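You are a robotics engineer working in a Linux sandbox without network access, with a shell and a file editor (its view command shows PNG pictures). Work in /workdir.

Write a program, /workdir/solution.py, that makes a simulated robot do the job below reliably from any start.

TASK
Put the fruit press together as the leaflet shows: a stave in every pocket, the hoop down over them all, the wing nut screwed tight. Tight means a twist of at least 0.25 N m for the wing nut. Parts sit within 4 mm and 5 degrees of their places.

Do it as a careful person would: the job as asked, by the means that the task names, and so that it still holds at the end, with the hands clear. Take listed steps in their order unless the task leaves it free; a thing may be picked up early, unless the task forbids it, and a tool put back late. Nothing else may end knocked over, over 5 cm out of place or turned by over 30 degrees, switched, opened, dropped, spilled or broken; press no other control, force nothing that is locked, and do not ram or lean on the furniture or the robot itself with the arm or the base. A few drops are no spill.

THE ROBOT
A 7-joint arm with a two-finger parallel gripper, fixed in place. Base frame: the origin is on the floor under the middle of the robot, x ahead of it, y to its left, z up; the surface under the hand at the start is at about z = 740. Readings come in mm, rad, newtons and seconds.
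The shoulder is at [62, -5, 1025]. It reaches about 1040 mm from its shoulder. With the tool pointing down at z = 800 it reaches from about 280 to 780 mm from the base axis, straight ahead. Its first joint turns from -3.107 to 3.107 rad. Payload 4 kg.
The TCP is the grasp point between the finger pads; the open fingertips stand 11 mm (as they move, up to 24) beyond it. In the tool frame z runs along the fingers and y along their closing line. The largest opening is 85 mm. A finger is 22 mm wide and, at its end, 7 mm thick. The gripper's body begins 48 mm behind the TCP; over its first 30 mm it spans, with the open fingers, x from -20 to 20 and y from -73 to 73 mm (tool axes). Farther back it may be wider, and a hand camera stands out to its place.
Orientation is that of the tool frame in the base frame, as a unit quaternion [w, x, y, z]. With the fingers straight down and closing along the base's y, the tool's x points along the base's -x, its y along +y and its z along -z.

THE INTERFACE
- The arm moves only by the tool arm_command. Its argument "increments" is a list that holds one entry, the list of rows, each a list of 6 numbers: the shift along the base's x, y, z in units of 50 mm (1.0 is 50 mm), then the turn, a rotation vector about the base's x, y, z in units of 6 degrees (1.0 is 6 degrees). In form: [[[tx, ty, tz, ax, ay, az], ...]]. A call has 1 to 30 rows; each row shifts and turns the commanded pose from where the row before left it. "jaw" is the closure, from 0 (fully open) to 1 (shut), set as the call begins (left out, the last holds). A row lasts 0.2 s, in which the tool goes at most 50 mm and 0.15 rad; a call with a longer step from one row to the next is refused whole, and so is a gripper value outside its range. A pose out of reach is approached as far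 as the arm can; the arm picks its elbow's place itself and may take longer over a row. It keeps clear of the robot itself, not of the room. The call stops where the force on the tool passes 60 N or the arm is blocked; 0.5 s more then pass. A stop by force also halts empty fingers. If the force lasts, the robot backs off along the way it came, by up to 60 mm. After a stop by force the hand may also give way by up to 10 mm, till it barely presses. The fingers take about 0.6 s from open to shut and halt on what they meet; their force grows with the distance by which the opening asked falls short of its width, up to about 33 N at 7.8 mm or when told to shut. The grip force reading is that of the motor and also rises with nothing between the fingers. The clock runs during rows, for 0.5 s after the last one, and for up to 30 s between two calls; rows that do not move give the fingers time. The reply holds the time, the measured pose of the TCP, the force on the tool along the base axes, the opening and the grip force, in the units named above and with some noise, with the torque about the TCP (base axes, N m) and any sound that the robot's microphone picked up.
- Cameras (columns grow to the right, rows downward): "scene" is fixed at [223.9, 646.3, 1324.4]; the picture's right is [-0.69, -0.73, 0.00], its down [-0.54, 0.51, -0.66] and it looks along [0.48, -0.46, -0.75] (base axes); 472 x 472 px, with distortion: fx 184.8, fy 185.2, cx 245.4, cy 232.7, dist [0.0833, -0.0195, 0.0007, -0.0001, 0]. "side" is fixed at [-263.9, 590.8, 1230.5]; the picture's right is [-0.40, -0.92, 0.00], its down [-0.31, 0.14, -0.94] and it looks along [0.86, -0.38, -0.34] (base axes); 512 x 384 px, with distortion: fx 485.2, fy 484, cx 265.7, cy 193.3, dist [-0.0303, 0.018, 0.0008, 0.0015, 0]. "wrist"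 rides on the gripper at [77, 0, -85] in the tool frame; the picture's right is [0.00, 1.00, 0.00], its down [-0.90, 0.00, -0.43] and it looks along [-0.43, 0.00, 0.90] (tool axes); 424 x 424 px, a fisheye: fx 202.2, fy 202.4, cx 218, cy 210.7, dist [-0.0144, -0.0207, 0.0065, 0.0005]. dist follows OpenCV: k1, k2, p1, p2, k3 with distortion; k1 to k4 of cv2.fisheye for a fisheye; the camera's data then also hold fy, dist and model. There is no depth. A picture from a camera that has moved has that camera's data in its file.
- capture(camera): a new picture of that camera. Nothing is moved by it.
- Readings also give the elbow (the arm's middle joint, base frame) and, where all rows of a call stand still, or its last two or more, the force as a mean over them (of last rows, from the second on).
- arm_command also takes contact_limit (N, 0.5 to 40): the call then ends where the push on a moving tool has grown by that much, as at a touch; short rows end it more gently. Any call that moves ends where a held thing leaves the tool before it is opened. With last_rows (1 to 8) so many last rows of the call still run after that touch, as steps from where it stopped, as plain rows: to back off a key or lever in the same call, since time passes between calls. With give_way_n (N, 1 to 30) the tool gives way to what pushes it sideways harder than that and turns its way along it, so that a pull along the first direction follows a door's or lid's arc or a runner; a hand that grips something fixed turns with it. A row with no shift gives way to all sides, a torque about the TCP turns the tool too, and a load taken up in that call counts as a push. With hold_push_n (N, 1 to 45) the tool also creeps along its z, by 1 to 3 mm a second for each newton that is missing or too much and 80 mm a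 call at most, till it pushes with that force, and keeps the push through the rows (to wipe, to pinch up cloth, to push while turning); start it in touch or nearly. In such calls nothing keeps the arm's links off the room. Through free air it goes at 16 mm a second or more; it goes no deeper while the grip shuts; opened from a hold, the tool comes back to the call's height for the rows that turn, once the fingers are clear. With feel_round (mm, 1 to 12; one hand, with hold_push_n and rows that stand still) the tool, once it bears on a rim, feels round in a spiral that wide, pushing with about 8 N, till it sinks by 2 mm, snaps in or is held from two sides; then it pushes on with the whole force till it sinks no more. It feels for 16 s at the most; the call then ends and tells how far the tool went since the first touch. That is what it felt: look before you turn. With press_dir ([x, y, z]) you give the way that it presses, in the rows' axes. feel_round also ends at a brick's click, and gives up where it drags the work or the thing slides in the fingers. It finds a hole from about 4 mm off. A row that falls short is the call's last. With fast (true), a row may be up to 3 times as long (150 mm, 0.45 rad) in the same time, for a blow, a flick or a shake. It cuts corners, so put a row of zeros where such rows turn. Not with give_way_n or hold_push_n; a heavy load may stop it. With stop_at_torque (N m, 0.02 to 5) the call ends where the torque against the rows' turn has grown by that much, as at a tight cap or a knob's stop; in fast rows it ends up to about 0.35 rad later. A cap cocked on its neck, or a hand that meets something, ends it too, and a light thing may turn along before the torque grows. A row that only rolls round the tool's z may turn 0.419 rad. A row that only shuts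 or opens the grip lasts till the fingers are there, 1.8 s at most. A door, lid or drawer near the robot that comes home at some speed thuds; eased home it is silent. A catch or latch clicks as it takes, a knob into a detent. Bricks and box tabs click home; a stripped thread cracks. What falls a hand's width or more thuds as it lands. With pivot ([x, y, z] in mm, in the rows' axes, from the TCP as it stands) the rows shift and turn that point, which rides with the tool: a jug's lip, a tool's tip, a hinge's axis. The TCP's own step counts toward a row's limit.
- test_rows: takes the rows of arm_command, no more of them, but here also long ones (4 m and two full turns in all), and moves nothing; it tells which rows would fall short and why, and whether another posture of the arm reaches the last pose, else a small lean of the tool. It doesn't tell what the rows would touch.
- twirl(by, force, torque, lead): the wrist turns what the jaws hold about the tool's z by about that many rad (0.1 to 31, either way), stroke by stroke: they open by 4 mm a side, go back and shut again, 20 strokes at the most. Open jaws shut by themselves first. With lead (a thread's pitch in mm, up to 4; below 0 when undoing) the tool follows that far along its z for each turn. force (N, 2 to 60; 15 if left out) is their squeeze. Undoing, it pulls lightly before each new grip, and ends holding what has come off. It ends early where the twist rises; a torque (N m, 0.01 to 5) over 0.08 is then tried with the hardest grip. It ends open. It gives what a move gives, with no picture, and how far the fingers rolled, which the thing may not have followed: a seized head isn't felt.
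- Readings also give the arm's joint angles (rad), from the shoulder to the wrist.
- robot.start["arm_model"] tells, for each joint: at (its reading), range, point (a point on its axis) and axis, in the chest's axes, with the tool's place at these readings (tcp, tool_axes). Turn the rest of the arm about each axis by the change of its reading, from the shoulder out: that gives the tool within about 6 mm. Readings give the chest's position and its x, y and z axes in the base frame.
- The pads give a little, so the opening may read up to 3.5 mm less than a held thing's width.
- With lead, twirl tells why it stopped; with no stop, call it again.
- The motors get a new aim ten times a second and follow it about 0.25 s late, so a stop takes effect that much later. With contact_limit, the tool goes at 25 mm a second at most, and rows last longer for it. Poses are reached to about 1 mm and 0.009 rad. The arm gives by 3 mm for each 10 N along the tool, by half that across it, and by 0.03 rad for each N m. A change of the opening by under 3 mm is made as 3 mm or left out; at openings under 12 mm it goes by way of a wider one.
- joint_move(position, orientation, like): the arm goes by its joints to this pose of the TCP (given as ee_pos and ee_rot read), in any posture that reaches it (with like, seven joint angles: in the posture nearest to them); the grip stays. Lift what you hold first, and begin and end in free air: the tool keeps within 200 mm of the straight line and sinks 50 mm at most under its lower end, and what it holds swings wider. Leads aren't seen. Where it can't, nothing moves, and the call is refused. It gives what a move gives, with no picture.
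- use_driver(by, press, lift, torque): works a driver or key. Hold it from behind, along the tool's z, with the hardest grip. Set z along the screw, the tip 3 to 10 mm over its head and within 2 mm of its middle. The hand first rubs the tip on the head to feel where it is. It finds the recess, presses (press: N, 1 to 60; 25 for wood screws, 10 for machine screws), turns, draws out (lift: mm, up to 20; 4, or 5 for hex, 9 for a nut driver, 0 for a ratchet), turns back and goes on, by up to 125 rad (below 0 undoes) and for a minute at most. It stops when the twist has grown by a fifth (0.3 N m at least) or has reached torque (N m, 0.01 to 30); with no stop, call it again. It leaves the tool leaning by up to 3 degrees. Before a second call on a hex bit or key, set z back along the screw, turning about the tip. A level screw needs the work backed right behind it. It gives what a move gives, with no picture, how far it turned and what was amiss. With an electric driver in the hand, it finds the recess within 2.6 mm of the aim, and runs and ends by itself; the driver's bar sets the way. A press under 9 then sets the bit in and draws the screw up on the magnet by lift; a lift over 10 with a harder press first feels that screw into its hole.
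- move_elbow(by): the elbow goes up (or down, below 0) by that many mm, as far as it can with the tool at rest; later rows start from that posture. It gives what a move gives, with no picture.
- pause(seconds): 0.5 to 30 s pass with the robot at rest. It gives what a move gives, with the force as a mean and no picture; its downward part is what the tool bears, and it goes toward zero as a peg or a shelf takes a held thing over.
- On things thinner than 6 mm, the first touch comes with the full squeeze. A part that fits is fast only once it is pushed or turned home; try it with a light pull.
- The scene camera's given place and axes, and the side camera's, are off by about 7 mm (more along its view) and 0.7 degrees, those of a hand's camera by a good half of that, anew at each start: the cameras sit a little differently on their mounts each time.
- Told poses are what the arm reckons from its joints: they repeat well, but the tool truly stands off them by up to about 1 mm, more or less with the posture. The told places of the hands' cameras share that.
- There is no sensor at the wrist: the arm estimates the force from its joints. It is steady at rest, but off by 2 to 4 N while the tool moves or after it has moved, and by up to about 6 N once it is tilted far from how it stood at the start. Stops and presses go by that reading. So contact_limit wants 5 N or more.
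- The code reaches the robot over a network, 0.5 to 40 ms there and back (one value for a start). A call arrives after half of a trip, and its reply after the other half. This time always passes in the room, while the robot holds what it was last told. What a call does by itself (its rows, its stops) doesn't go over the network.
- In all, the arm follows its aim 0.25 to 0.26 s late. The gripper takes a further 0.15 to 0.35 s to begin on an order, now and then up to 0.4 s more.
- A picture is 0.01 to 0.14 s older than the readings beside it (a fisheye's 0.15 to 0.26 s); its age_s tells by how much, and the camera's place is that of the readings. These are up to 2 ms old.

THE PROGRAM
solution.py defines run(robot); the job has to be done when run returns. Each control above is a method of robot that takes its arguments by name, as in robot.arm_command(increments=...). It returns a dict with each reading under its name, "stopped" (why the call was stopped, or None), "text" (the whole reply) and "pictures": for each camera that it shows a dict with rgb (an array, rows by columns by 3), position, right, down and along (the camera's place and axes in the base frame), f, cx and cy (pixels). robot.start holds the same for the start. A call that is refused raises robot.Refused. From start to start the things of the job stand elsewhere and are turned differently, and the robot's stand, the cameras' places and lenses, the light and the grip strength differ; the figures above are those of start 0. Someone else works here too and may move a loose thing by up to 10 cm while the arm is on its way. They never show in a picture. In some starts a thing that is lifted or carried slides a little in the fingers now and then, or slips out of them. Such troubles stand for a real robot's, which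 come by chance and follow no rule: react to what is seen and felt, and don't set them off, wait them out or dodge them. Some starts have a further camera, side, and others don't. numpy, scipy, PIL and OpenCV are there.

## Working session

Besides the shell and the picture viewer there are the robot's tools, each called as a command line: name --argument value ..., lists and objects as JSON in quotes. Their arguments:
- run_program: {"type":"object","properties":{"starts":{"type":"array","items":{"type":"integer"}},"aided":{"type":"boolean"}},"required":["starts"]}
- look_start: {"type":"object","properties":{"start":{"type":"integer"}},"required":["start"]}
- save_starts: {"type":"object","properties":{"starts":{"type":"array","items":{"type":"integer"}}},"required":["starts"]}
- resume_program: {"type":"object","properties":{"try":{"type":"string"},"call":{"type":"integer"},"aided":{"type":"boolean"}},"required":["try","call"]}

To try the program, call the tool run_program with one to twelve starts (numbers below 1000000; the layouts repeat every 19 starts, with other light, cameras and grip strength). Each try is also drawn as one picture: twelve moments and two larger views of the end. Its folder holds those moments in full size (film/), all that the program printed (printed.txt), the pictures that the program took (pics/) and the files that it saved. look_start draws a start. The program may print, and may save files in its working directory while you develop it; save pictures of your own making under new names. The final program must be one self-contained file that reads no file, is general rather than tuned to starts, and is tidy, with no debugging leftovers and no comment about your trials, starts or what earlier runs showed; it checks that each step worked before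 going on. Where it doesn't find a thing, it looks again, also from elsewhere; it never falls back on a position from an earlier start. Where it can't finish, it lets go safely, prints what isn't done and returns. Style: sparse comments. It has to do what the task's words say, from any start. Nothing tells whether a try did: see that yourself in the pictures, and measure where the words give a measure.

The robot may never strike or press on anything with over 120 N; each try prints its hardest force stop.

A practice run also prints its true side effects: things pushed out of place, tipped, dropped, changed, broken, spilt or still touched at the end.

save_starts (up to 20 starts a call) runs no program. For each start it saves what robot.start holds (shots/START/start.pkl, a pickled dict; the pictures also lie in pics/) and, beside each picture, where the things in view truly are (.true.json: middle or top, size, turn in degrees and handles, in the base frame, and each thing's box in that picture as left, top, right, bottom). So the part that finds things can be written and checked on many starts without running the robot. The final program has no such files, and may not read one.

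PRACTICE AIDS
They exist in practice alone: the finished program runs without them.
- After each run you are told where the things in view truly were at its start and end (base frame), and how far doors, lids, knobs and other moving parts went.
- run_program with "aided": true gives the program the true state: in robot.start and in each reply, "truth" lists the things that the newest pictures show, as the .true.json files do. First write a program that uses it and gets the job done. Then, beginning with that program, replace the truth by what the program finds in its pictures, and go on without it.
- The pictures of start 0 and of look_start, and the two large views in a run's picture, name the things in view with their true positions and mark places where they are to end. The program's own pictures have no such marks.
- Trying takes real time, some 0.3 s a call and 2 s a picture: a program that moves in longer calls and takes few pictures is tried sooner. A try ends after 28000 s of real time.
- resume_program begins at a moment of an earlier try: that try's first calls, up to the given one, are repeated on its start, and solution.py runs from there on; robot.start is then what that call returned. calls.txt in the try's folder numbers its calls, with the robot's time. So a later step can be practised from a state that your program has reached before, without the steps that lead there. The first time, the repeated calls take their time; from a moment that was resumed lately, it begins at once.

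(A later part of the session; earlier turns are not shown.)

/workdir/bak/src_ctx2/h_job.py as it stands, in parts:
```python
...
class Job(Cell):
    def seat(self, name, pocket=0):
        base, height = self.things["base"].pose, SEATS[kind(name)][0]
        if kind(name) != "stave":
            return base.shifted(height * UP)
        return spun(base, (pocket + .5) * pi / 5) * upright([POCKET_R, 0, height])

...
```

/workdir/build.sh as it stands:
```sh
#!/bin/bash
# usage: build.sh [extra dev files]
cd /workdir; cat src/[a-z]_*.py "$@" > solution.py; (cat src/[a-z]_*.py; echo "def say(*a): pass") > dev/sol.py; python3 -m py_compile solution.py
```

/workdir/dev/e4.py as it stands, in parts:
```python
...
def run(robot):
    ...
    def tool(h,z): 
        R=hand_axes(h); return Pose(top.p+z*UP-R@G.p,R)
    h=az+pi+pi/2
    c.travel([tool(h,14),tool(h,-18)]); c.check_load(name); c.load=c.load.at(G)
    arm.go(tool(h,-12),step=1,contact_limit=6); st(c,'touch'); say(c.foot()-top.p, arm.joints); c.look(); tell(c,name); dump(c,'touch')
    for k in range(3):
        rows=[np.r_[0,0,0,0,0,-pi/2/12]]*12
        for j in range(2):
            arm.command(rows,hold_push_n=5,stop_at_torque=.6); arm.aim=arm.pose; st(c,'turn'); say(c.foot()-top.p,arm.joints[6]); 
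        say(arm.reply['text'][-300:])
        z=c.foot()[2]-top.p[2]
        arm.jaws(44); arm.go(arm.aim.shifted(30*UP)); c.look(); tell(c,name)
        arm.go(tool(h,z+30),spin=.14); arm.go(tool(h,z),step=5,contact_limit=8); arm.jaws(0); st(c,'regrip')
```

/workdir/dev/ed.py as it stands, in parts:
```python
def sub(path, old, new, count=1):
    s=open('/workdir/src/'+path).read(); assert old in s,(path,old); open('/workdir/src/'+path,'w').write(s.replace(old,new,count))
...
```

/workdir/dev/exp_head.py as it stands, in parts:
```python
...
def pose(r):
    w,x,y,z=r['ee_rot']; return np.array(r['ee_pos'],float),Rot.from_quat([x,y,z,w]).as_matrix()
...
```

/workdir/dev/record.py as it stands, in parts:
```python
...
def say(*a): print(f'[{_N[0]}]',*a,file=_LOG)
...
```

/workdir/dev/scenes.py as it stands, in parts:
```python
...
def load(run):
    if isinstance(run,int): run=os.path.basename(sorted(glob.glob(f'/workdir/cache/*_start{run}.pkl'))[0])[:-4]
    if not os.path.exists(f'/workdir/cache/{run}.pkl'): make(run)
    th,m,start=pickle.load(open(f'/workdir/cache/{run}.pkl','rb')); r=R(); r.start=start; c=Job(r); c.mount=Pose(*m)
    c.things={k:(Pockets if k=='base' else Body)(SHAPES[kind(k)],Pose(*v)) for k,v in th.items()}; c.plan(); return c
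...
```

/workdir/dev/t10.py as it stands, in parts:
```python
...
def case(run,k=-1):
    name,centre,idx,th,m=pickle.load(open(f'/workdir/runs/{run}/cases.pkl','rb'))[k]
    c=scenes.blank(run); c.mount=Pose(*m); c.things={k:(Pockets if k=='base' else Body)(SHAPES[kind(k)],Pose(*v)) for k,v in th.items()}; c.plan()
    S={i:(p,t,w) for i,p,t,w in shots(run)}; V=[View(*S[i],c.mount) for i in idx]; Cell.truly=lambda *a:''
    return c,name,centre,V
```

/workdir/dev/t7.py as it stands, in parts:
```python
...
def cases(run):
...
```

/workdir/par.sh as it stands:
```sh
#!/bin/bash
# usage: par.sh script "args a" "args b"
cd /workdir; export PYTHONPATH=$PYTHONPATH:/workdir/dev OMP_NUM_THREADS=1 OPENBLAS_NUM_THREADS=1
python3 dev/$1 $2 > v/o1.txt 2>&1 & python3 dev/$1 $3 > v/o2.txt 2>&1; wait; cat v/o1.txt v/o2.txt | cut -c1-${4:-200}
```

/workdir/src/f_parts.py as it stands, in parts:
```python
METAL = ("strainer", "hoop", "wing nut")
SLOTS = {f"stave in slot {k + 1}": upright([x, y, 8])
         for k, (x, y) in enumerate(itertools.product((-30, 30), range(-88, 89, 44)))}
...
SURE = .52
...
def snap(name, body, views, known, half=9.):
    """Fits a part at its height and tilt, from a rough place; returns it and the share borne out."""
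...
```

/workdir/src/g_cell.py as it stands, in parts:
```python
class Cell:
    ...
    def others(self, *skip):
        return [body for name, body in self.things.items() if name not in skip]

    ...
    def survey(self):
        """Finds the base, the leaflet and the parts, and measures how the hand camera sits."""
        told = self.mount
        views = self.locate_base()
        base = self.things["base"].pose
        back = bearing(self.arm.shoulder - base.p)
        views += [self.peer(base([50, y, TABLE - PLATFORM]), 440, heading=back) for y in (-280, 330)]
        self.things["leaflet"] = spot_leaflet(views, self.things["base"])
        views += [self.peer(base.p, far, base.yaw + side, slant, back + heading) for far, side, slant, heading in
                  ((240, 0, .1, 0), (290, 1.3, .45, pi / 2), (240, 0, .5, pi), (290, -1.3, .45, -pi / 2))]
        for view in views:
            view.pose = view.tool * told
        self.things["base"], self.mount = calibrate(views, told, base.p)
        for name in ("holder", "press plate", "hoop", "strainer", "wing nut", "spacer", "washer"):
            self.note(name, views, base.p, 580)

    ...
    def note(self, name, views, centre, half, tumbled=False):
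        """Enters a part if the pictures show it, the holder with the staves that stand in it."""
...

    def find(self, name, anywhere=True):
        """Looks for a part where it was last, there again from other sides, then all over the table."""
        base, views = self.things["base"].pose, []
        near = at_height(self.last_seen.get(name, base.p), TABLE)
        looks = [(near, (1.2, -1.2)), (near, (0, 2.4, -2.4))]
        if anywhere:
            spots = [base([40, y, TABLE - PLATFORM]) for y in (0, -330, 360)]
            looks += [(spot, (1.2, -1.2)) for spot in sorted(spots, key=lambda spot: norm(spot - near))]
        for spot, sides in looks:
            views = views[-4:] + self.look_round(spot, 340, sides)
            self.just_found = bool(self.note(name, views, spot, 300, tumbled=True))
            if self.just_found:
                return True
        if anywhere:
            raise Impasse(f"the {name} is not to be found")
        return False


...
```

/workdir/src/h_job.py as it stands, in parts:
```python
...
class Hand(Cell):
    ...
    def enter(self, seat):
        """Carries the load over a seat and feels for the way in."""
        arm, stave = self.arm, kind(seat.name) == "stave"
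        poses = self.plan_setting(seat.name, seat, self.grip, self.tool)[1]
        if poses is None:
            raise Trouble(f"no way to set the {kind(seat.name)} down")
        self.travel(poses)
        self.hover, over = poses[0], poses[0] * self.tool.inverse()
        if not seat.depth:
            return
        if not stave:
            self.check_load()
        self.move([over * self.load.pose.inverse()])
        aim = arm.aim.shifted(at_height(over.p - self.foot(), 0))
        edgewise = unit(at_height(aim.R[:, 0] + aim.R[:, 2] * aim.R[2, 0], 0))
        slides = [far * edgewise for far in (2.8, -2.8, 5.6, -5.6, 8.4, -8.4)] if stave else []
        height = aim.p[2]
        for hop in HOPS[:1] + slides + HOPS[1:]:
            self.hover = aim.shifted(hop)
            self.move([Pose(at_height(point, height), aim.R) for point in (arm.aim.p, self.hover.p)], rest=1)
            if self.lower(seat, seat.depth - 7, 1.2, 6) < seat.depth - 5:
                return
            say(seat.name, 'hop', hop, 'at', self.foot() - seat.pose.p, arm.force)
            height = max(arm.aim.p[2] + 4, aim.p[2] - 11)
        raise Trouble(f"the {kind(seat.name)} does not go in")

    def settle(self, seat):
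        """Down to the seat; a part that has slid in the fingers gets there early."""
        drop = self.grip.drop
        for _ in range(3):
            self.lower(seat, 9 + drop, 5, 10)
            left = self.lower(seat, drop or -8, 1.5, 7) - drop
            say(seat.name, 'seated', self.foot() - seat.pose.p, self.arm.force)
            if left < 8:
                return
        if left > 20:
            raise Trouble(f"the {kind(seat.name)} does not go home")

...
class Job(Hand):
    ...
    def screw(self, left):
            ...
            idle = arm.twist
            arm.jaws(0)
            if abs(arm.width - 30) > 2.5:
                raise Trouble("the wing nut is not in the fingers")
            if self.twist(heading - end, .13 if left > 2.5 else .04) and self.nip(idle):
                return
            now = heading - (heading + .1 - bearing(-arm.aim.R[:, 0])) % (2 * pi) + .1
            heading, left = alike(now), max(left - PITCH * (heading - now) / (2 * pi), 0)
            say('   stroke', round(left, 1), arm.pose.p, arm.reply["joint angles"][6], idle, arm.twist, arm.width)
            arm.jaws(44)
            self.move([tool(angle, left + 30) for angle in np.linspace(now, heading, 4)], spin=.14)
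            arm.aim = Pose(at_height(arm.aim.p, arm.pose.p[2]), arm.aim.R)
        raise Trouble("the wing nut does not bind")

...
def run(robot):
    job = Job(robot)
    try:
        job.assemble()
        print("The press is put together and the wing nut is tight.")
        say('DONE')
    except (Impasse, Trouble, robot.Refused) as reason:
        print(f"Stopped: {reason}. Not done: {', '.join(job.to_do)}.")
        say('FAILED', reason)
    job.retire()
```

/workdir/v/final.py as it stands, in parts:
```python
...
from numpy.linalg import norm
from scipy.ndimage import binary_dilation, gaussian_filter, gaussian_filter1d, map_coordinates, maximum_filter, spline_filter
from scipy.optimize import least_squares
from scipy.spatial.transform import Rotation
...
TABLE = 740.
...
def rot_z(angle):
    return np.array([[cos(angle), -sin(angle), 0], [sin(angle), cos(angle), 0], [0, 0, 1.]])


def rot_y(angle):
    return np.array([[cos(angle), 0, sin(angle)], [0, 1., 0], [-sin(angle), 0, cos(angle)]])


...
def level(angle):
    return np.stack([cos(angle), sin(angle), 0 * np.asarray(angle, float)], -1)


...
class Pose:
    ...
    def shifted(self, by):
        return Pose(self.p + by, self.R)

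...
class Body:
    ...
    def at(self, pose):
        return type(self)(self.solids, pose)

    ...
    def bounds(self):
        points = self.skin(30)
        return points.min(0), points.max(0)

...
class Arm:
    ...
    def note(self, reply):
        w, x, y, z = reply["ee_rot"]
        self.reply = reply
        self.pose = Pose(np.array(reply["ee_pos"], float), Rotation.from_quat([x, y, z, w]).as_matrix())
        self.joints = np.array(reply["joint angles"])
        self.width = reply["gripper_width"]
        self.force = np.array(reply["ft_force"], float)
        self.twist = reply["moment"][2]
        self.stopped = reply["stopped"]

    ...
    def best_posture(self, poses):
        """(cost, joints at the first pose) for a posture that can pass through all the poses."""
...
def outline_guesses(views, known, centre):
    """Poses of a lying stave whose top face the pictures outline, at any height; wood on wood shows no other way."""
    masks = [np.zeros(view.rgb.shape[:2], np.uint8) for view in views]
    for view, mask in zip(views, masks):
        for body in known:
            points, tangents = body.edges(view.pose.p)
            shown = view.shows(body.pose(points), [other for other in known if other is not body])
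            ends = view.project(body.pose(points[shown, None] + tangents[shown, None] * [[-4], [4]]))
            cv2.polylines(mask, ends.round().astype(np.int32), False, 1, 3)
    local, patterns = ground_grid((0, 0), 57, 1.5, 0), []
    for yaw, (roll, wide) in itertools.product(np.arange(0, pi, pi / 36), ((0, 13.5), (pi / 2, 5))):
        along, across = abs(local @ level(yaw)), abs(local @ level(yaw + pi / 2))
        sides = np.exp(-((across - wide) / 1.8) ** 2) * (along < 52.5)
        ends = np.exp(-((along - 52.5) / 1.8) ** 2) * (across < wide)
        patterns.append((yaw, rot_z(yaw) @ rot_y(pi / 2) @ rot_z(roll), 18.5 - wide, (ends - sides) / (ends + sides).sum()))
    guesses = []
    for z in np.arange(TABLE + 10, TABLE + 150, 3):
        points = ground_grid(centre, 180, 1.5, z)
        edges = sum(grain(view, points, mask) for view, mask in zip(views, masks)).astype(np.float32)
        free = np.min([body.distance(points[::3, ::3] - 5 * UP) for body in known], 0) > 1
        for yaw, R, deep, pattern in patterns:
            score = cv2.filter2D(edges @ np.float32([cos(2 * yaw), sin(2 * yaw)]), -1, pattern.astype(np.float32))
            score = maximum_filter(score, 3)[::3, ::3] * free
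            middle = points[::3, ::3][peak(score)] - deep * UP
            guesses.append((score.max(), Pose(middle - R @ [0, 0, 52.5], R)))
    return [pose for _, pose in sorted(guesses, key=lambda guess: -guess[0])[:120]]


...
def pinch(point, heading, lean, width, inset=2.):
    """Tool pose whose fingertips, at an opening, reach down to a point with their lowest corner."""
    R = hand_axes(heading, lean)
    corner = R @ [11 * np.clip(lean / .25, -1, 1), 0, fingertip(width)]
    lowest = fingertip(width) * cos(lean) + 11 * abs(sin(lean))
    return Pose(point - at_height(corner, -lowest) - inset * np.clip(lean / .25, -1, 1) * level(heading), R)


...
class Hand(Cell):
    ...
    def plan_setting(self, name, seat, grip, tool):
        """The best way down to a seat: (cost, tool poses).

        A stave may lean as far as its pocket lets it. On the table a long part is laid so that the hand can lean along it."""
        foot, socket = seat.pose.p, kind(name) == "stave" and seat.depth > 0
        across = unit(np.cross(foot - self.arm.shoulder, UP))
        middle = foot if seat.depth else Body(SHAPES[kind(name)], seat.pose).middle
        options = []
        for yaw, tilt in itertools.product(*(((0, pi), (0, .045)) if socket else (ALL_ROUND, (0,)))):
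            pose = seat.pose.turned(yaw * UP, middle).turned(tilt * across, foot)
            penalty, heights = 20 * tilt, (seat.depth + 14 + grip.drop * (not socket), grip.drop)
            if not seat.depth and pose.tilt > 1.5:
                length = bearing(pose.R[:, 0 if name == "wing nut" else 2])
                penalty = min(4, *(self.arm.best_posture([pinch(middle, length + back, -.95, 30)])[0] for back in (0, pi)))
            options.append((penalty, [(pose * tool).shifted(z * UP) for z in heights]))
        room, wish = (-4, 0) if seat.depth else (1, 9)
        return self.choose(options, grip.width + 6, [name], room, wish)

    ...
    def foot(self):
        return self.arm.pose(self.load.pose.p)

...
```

```bash
cd /workdir && ./p.sh <<'E'
from ed import *
sub('a_basics.py','from scipy.ndimage import binary_dilation, gaussian_filter, gaussian_filter1d, map_coordinates, maximum_filter, spline_filter\n','from scipy import ndimage\n')
import re,glob
for f in glob.glob('/workdir/src/[b-z]_*.py'):
    s=open(f).read()
    s=re.sub(r'(?<![\w.])(binary_dilation|gaussian_filter1d|gaussian_filter|map_coordinates|maximum_filter|spline_filter)\(',r'ndimage.\1(',s)
    open(f,'w').write(s)
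sub('c_arm.py','        self.reply = reply\n','')
sub('c_arm.py','        self.force = np.array(reply["ft_force"], float)\n','')
sub('h_job.py',"self.foot() - seat.pose.p, arm.force)","self.foot() - seat.pose.p)")
sub('h_job.py',"self.foot() - seat.pose.p, self.arm.force)","self.foot() - seat.pose.p)")
sub('h_job.py','arm.reply["joint angles"][6]','arm.joints[6]')
sub('f_parts.py','''        patterns.append((yaw, rot_z(yaw) @ rot_y(pi / 2) @ rot_z(roll), 18.5 - wide, (ends - sides) / (ends + sides).sum()))
''','''        pattern = (ends - sides) / (ends + sides).sum()
        patterns.append((yaw, rot_z(yaw) @ rot_y(pi / 2) @ rot_z(roll), 18.5 - wide, pattern))
''')
sub('h_job.py','''A stave may lean as far as its pocket lets it. On the table a long part is laid so that the hand can lean along it."""''','''A stave may lean as far as its pocket lets it. A long part is laid so that the hand can lean along it."""''')
sub('h_job.py','''                penalty = min(4, *(self.arm.best_posture([pinch(middle, length + back, -.95, 30)])[0] for back in (0, pi)))
''','''                regrips = [pinch(middle, length + back, -.95, 30) for back in (0, pi)]
                penalty = min(4, *(self.arm.best_posture([regrip])[0] for regrip in regrips))
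''')
E
python3 final.py v/final.py; grep -n 'force\b' dev/*.py | head; ./build.sh dev/spy.py dev/record.py
```

```text
debug 669     """Finds the base, and where the hand camera truly sits, from pictures taken from several sides."""
unused arg edges eye
unused arg edges eye
1723 lines
dev/common.py:26:    a=c.arm; say(tag,'p',a.pose.p,'aim-p',a.aim.p-a.pose.p,'rot',turn_vector(a.aim.R@a.pose.R.T)*100,'F',a.force,'M',a.reply['moment'],'w',a.width,a.reply['gripper_force'],'t',a.reply['time'])
dev/e2.py:31:        ok=arm.go(arm.aim.shifted(-9*UP),step=1,contact_limit=6); say('try',off,'from',a,'to',P.inverse()((arm.pose*G).p),ok,arm.force)
dev/e2.py:33:    ok=arm.go(arm.aim.shifted(-(depth-6)*UP),step=1.5,contact_limit=8); say('in',P.inverse()((arm.pose*G).p),ok,arm.force); c.look()
dev/e5.py:14:            arm.command(rows,hold_push_n=4,stop_at_torque=.6); tight=bool(arm.stopped); arm.aim=arm.pose; say('turn',c.foot()-seat.p,arm.joints[6],arm.force,arm.reply['moment'],arm.width)
dev/e5.py:19:                arm.command([np.r_[0,0,0,0,0,-.02]]*4+[np.zeros(6)]*2); say('more',arm.joints[6],arm.reply['moment'],arm.width,arm.force,arm.stopped)
dev/exp_head.py:21:        if show: print('go',np.round(p,1),'->',s.p,'ang err',np.round(Rot.from_matrix(R@s.R.T).as_rotvec(),3),s.r['stopped'],s.r['ft_force'],s.r['gripper_width'],s.r['joint angles'],list(s.r.get('pictures',{})),s.r['time'])
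dev/sol.py:317:        self.force = np.array(reply["ft_force"], float)
dev/sol.py:1400:            say(seat.name, 'hop', hop, 'at', self.foot() - seat.pose.p, arm.force)
dev/sol.py:1410:            say(seat.name, 'seated', self.foot() - seat.pose.p, self.arm.force)
dev/util.py:63:            P=pose_of(r); print(i,n[:5],len(kw.get('increments',[[]])[0]),{k[:7]:round(v,2) for k,v in kw.items() if np.isscalar(v)},P.p,round(np.degrees(bearing(-P.R[:,0]))),round(np.degrees(np.arccos(-P.R[2,2])),1),'j7',round(r['joint angles'][6],2),np.array(r['ft_force']),np.array(r['moment']),r['gripper_width'],(r['stopped'] or '')[:60])
```

```bash
cd /workdir && cat dev/t10.py | head -40; ./p.sh <<'E'
from ed import *
sub('f_parts.py','METAL = ("strainer", "hoop", "wing nut")\n','PARTS = ("press plate", "hoop", "strainer", "wing nut", "spacer", "washer")\nMETAL = ("strainer", "hoop", "wing nut")\n')
sub('g_cell.py','for name in ("holder", "press plate", "hoop", "strainer", "wing nut", "spacer", "washer"):','for name in ("holder", *PARTS):')
sub('g_cell.py','''    def find(self, name, anywhere=True):
''','''    def recheck(self, views, spot):
        """Follows up the parts on the table near a spot, which may have been moved as well."""
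        for name in PARTS:
            body = self.things.get(name)
            near = body and body.bounds[0][2] < TABLE + 4 and norm(body.middle - spot) < 280
            if near and snap(name, body, views, self.others(name), 3)[1] < SURE - .1:
                del self.things[name]
                self.things[name] = self.note(name, views, body.middle, 150) or body

    def find(self, name, anywhere=True):
''')
sub('g_cell.py','''            self.just_found = bool(''','''            self.recheck(views, spot)
            self.just_found = bool(''')
sub('h_job.py','''    except (Impasse, Trouble, robot.Refused) as reason:
''','''    except Exception as reason:  # whatever went wrong, the hand still has to let go
''')
sub('h_job.py',"say('FAILED', reason)","say('FAILED', reason, __import__('traceback').format_exc() if not isinstance(reason, (Impasse, Trouble)) else '')")
E
./build.sh dev/spy.py dev/record.py; ls runs/*/cases.pkl | wc -l; ls runs/*/cases.pkl | tail -30 | tr '\n' ' '
```

```text
from util import *
import sol,scenes,sys,time
def case(run,k=-1):
    name,centre,idx,th,m=pickle.load(open(f'/workdir/runs/{run}/cases.pkl','rb'))[k]
    c=scenes.blank(run); c.mount=Pose(*m); c.things={k:(Pockets if k=='base' else Body)(SHAPES[kind(k)],Pose(*v)) for k,v in th.items()}; c.plan()
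    S={i:(p,t,w) for i,p,t,w in shots(run)}; V=[View(*S[i],c.mount) for i in idx]; Cell.truly=lambda *a:''
    return c,name,centre,V
34
runs/018_start46/cases.pkl runs/018_start49/cases.pkl runs/018_start51/cases.pkl runs/018_start53/cases.pkl runs/019_start57/cases.pkl runs/019_start59/cases.pkl runs/019_start62/cases.pkl runs/019_start63/cases.pkl runs/019_start64/cases.pkl runs/019_start66/cases.pkl runs/019_start67/cases.pkl runs/022_start104/cases.pkl runs/022_start106/cases.pkl runs/022_start109/cases.pkl runs/022_start114/cases.pkl runs/022_start126/cases.pkl runs/022_start130/cases.pkl runs/022_start135/cases.pkl runs/022_start139/cases.pkl runs/023_start140/cases.pkl runs/023_start141/cases.pkl runs/023_start142/cases.pkl runs/023_start143/cases.pkl runs/023_start145/cases.pkl runs/023_start147/cases.pkl runs/024_start164/cases.pkl runs/024_start167/cases.pkl runs/024_start170/cases.pkl runs/024_start172/cases.pkl runs/024_start173/cases.pkl 
```

```bash
cd /workdir && cat > dev/t12.py <<'E'
from t10 import *
import glob
rng=np.random.default_rng(1)
for run in sys.argv[1:]:
    n=len(pickle.load(open(f'/workdir/runs/{run}/cases.pkl','rb')))
    for k in sorted({0,n-1}):
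        c,name,centre,V=case(run,k); before=dict(c.things); t=time.time(); c.recheck(V,centre)
        moved={n:round(float(norm(c.things[n].middle-before[n].middle)),1) for n in before if c.things[n] is not before[n]}
        res=[]
        for n in sol.PARTS:
            b=before.get(n)
            if b and b.bounds[0][2]<TABLE+4 and norm(b.middle-centre)<200:
                c.things=dict(before); c.things[n]=b.at(b.pose.shifted(rng.uniform(30,100)*level(rng.uniform(0,7)))); c.recheck(V,centre)
                res.append((n,round(float(norm(c.things[n].middle-b.middle)),1)))
        print(run,k,name,'changed',moved,'perturbed',res,round(time.time()-t,1),flush=True)
E
./par.sh dev/t12.py "019_start57 019_start59 019_start62 019_start63 019_start66 019_start67 022_start104 022_start106 022_start109 022_start114" "024_start164 024_start167 024_start170 024_start172 024_start173 023_start140 023_start141 023_start143 022_start126 022_start130" 200
```

```text
python3.13: can't open file '/workdir/dev/dev/t12.py': [Errno 2] No such file or directory
python3.13: can't open file '/workdir/dev/dev/t12.py': [Errno 2] No such file or directory
```

```bash
cd /workdir && ./par.sh t12.py "019_start57 019_start59 019_start62 019_start63 019_start66 019_start67 022_start104 022_start106 022_start109 022_start114" "024_start164 024_start167 024_start170 024_start172 024_start173 023_start140 023_start141 023_start143 022_start126 022_start130" 200
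```

```text
019_start57 0 hoop changed {} perturbed [('spacer', 0.7)] 0.8
019_start57 1 hoop changed {} perturbed [] 0.1
019_start59 0 hoop changed {} perturbed [] 0.1
019_start59 8 spacer changed {} perturbed [] 0.0
019_start62 0 strainer changed {} perturbed [('washer', 0.9)] 0.6
019_start63 0 holder changed {} perturbed [('wing nut', 0.2)] 1.0
019_start63 3 stave changed {} perturbed [('spacer', 87.9)] 0.2
019_start66 0 strainer changed {} perturbed [('wing nut', 0.2), ('washer', 0.6)] 2.2
019_start66 3 hoop changed {} perturbed [('washer', 0.4)] 0.4
019_start67 0 holder changed {} perturbed [('wing nut', 0.5)] 1.0
019_start67 1 hoop changed {} perturbed [] 0.0
022_start104 0 holder changed {} perturbed [] 0.1
022_start104 6 spacer changed {} perturbed [] 0.1
022_start106 0 strainer changed {} perturbed [('wing nut', 1.3)] 1.1
022_start106 5 wing nut changed {} perturbed [] 0.0
022_start109 0 hoop changed {} perturbed [('wing nut', 0.2)] 1.0
022_start109 5 hoop changed {} perturbed [('spacer', 0.8), ('washer', 64.0)] 1.0
022_start114 0 strainer changed {} perturbed [('wing nut', 97.3), ('washer', 0.5)] 2.1
022_start114 4 strainer changed {} perturbed [('press plate', 0.6), ('hoop', 0.8)] 2.2
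024_start164 0 hoop changed {} perturbed [] 0.0
024_start167 0 press plate changed {} perturbed [] 0.1
024_start167 1 spacer changed {} perturbed [] 0.1
024_start170 0 hoop changed {} perturbed [] 0.1
024_start172 0 strainer changed {} perturbed [('spacer', 0.8)] 0.7
024_start173 0 strainer changed {} perturbed [] 0.1
023_start140 0 wing nut changed {} perturbed [('strainer', 0.6)] 0.5
023_start140 10 wing nut changed {} perturbed [] 0.1
023_start141 0 wing nut changed {} perturbed [] 0.0
023_start141 11 wing nut changed {} perturbed [] 0.0
023_start143 0 wing nut changed {} perturbed [('spacer', 0.2), ('washer', 0.6)] 1.3
023_start143 14 wing nut changed {} perturbed [('press plate', 0.4), ('hoop', 0.8)] 2.1
022_start126 0 press plate changed {} perturbed [] 0.1
022_start126 2 wing nut changed {} perturbed [] 0.0
022_start130 0 press plate changed {} perturbed [('hoop', 1.4)] 0.4
022_start130 10 wing nut changed {} perturbed [] 0.0
```

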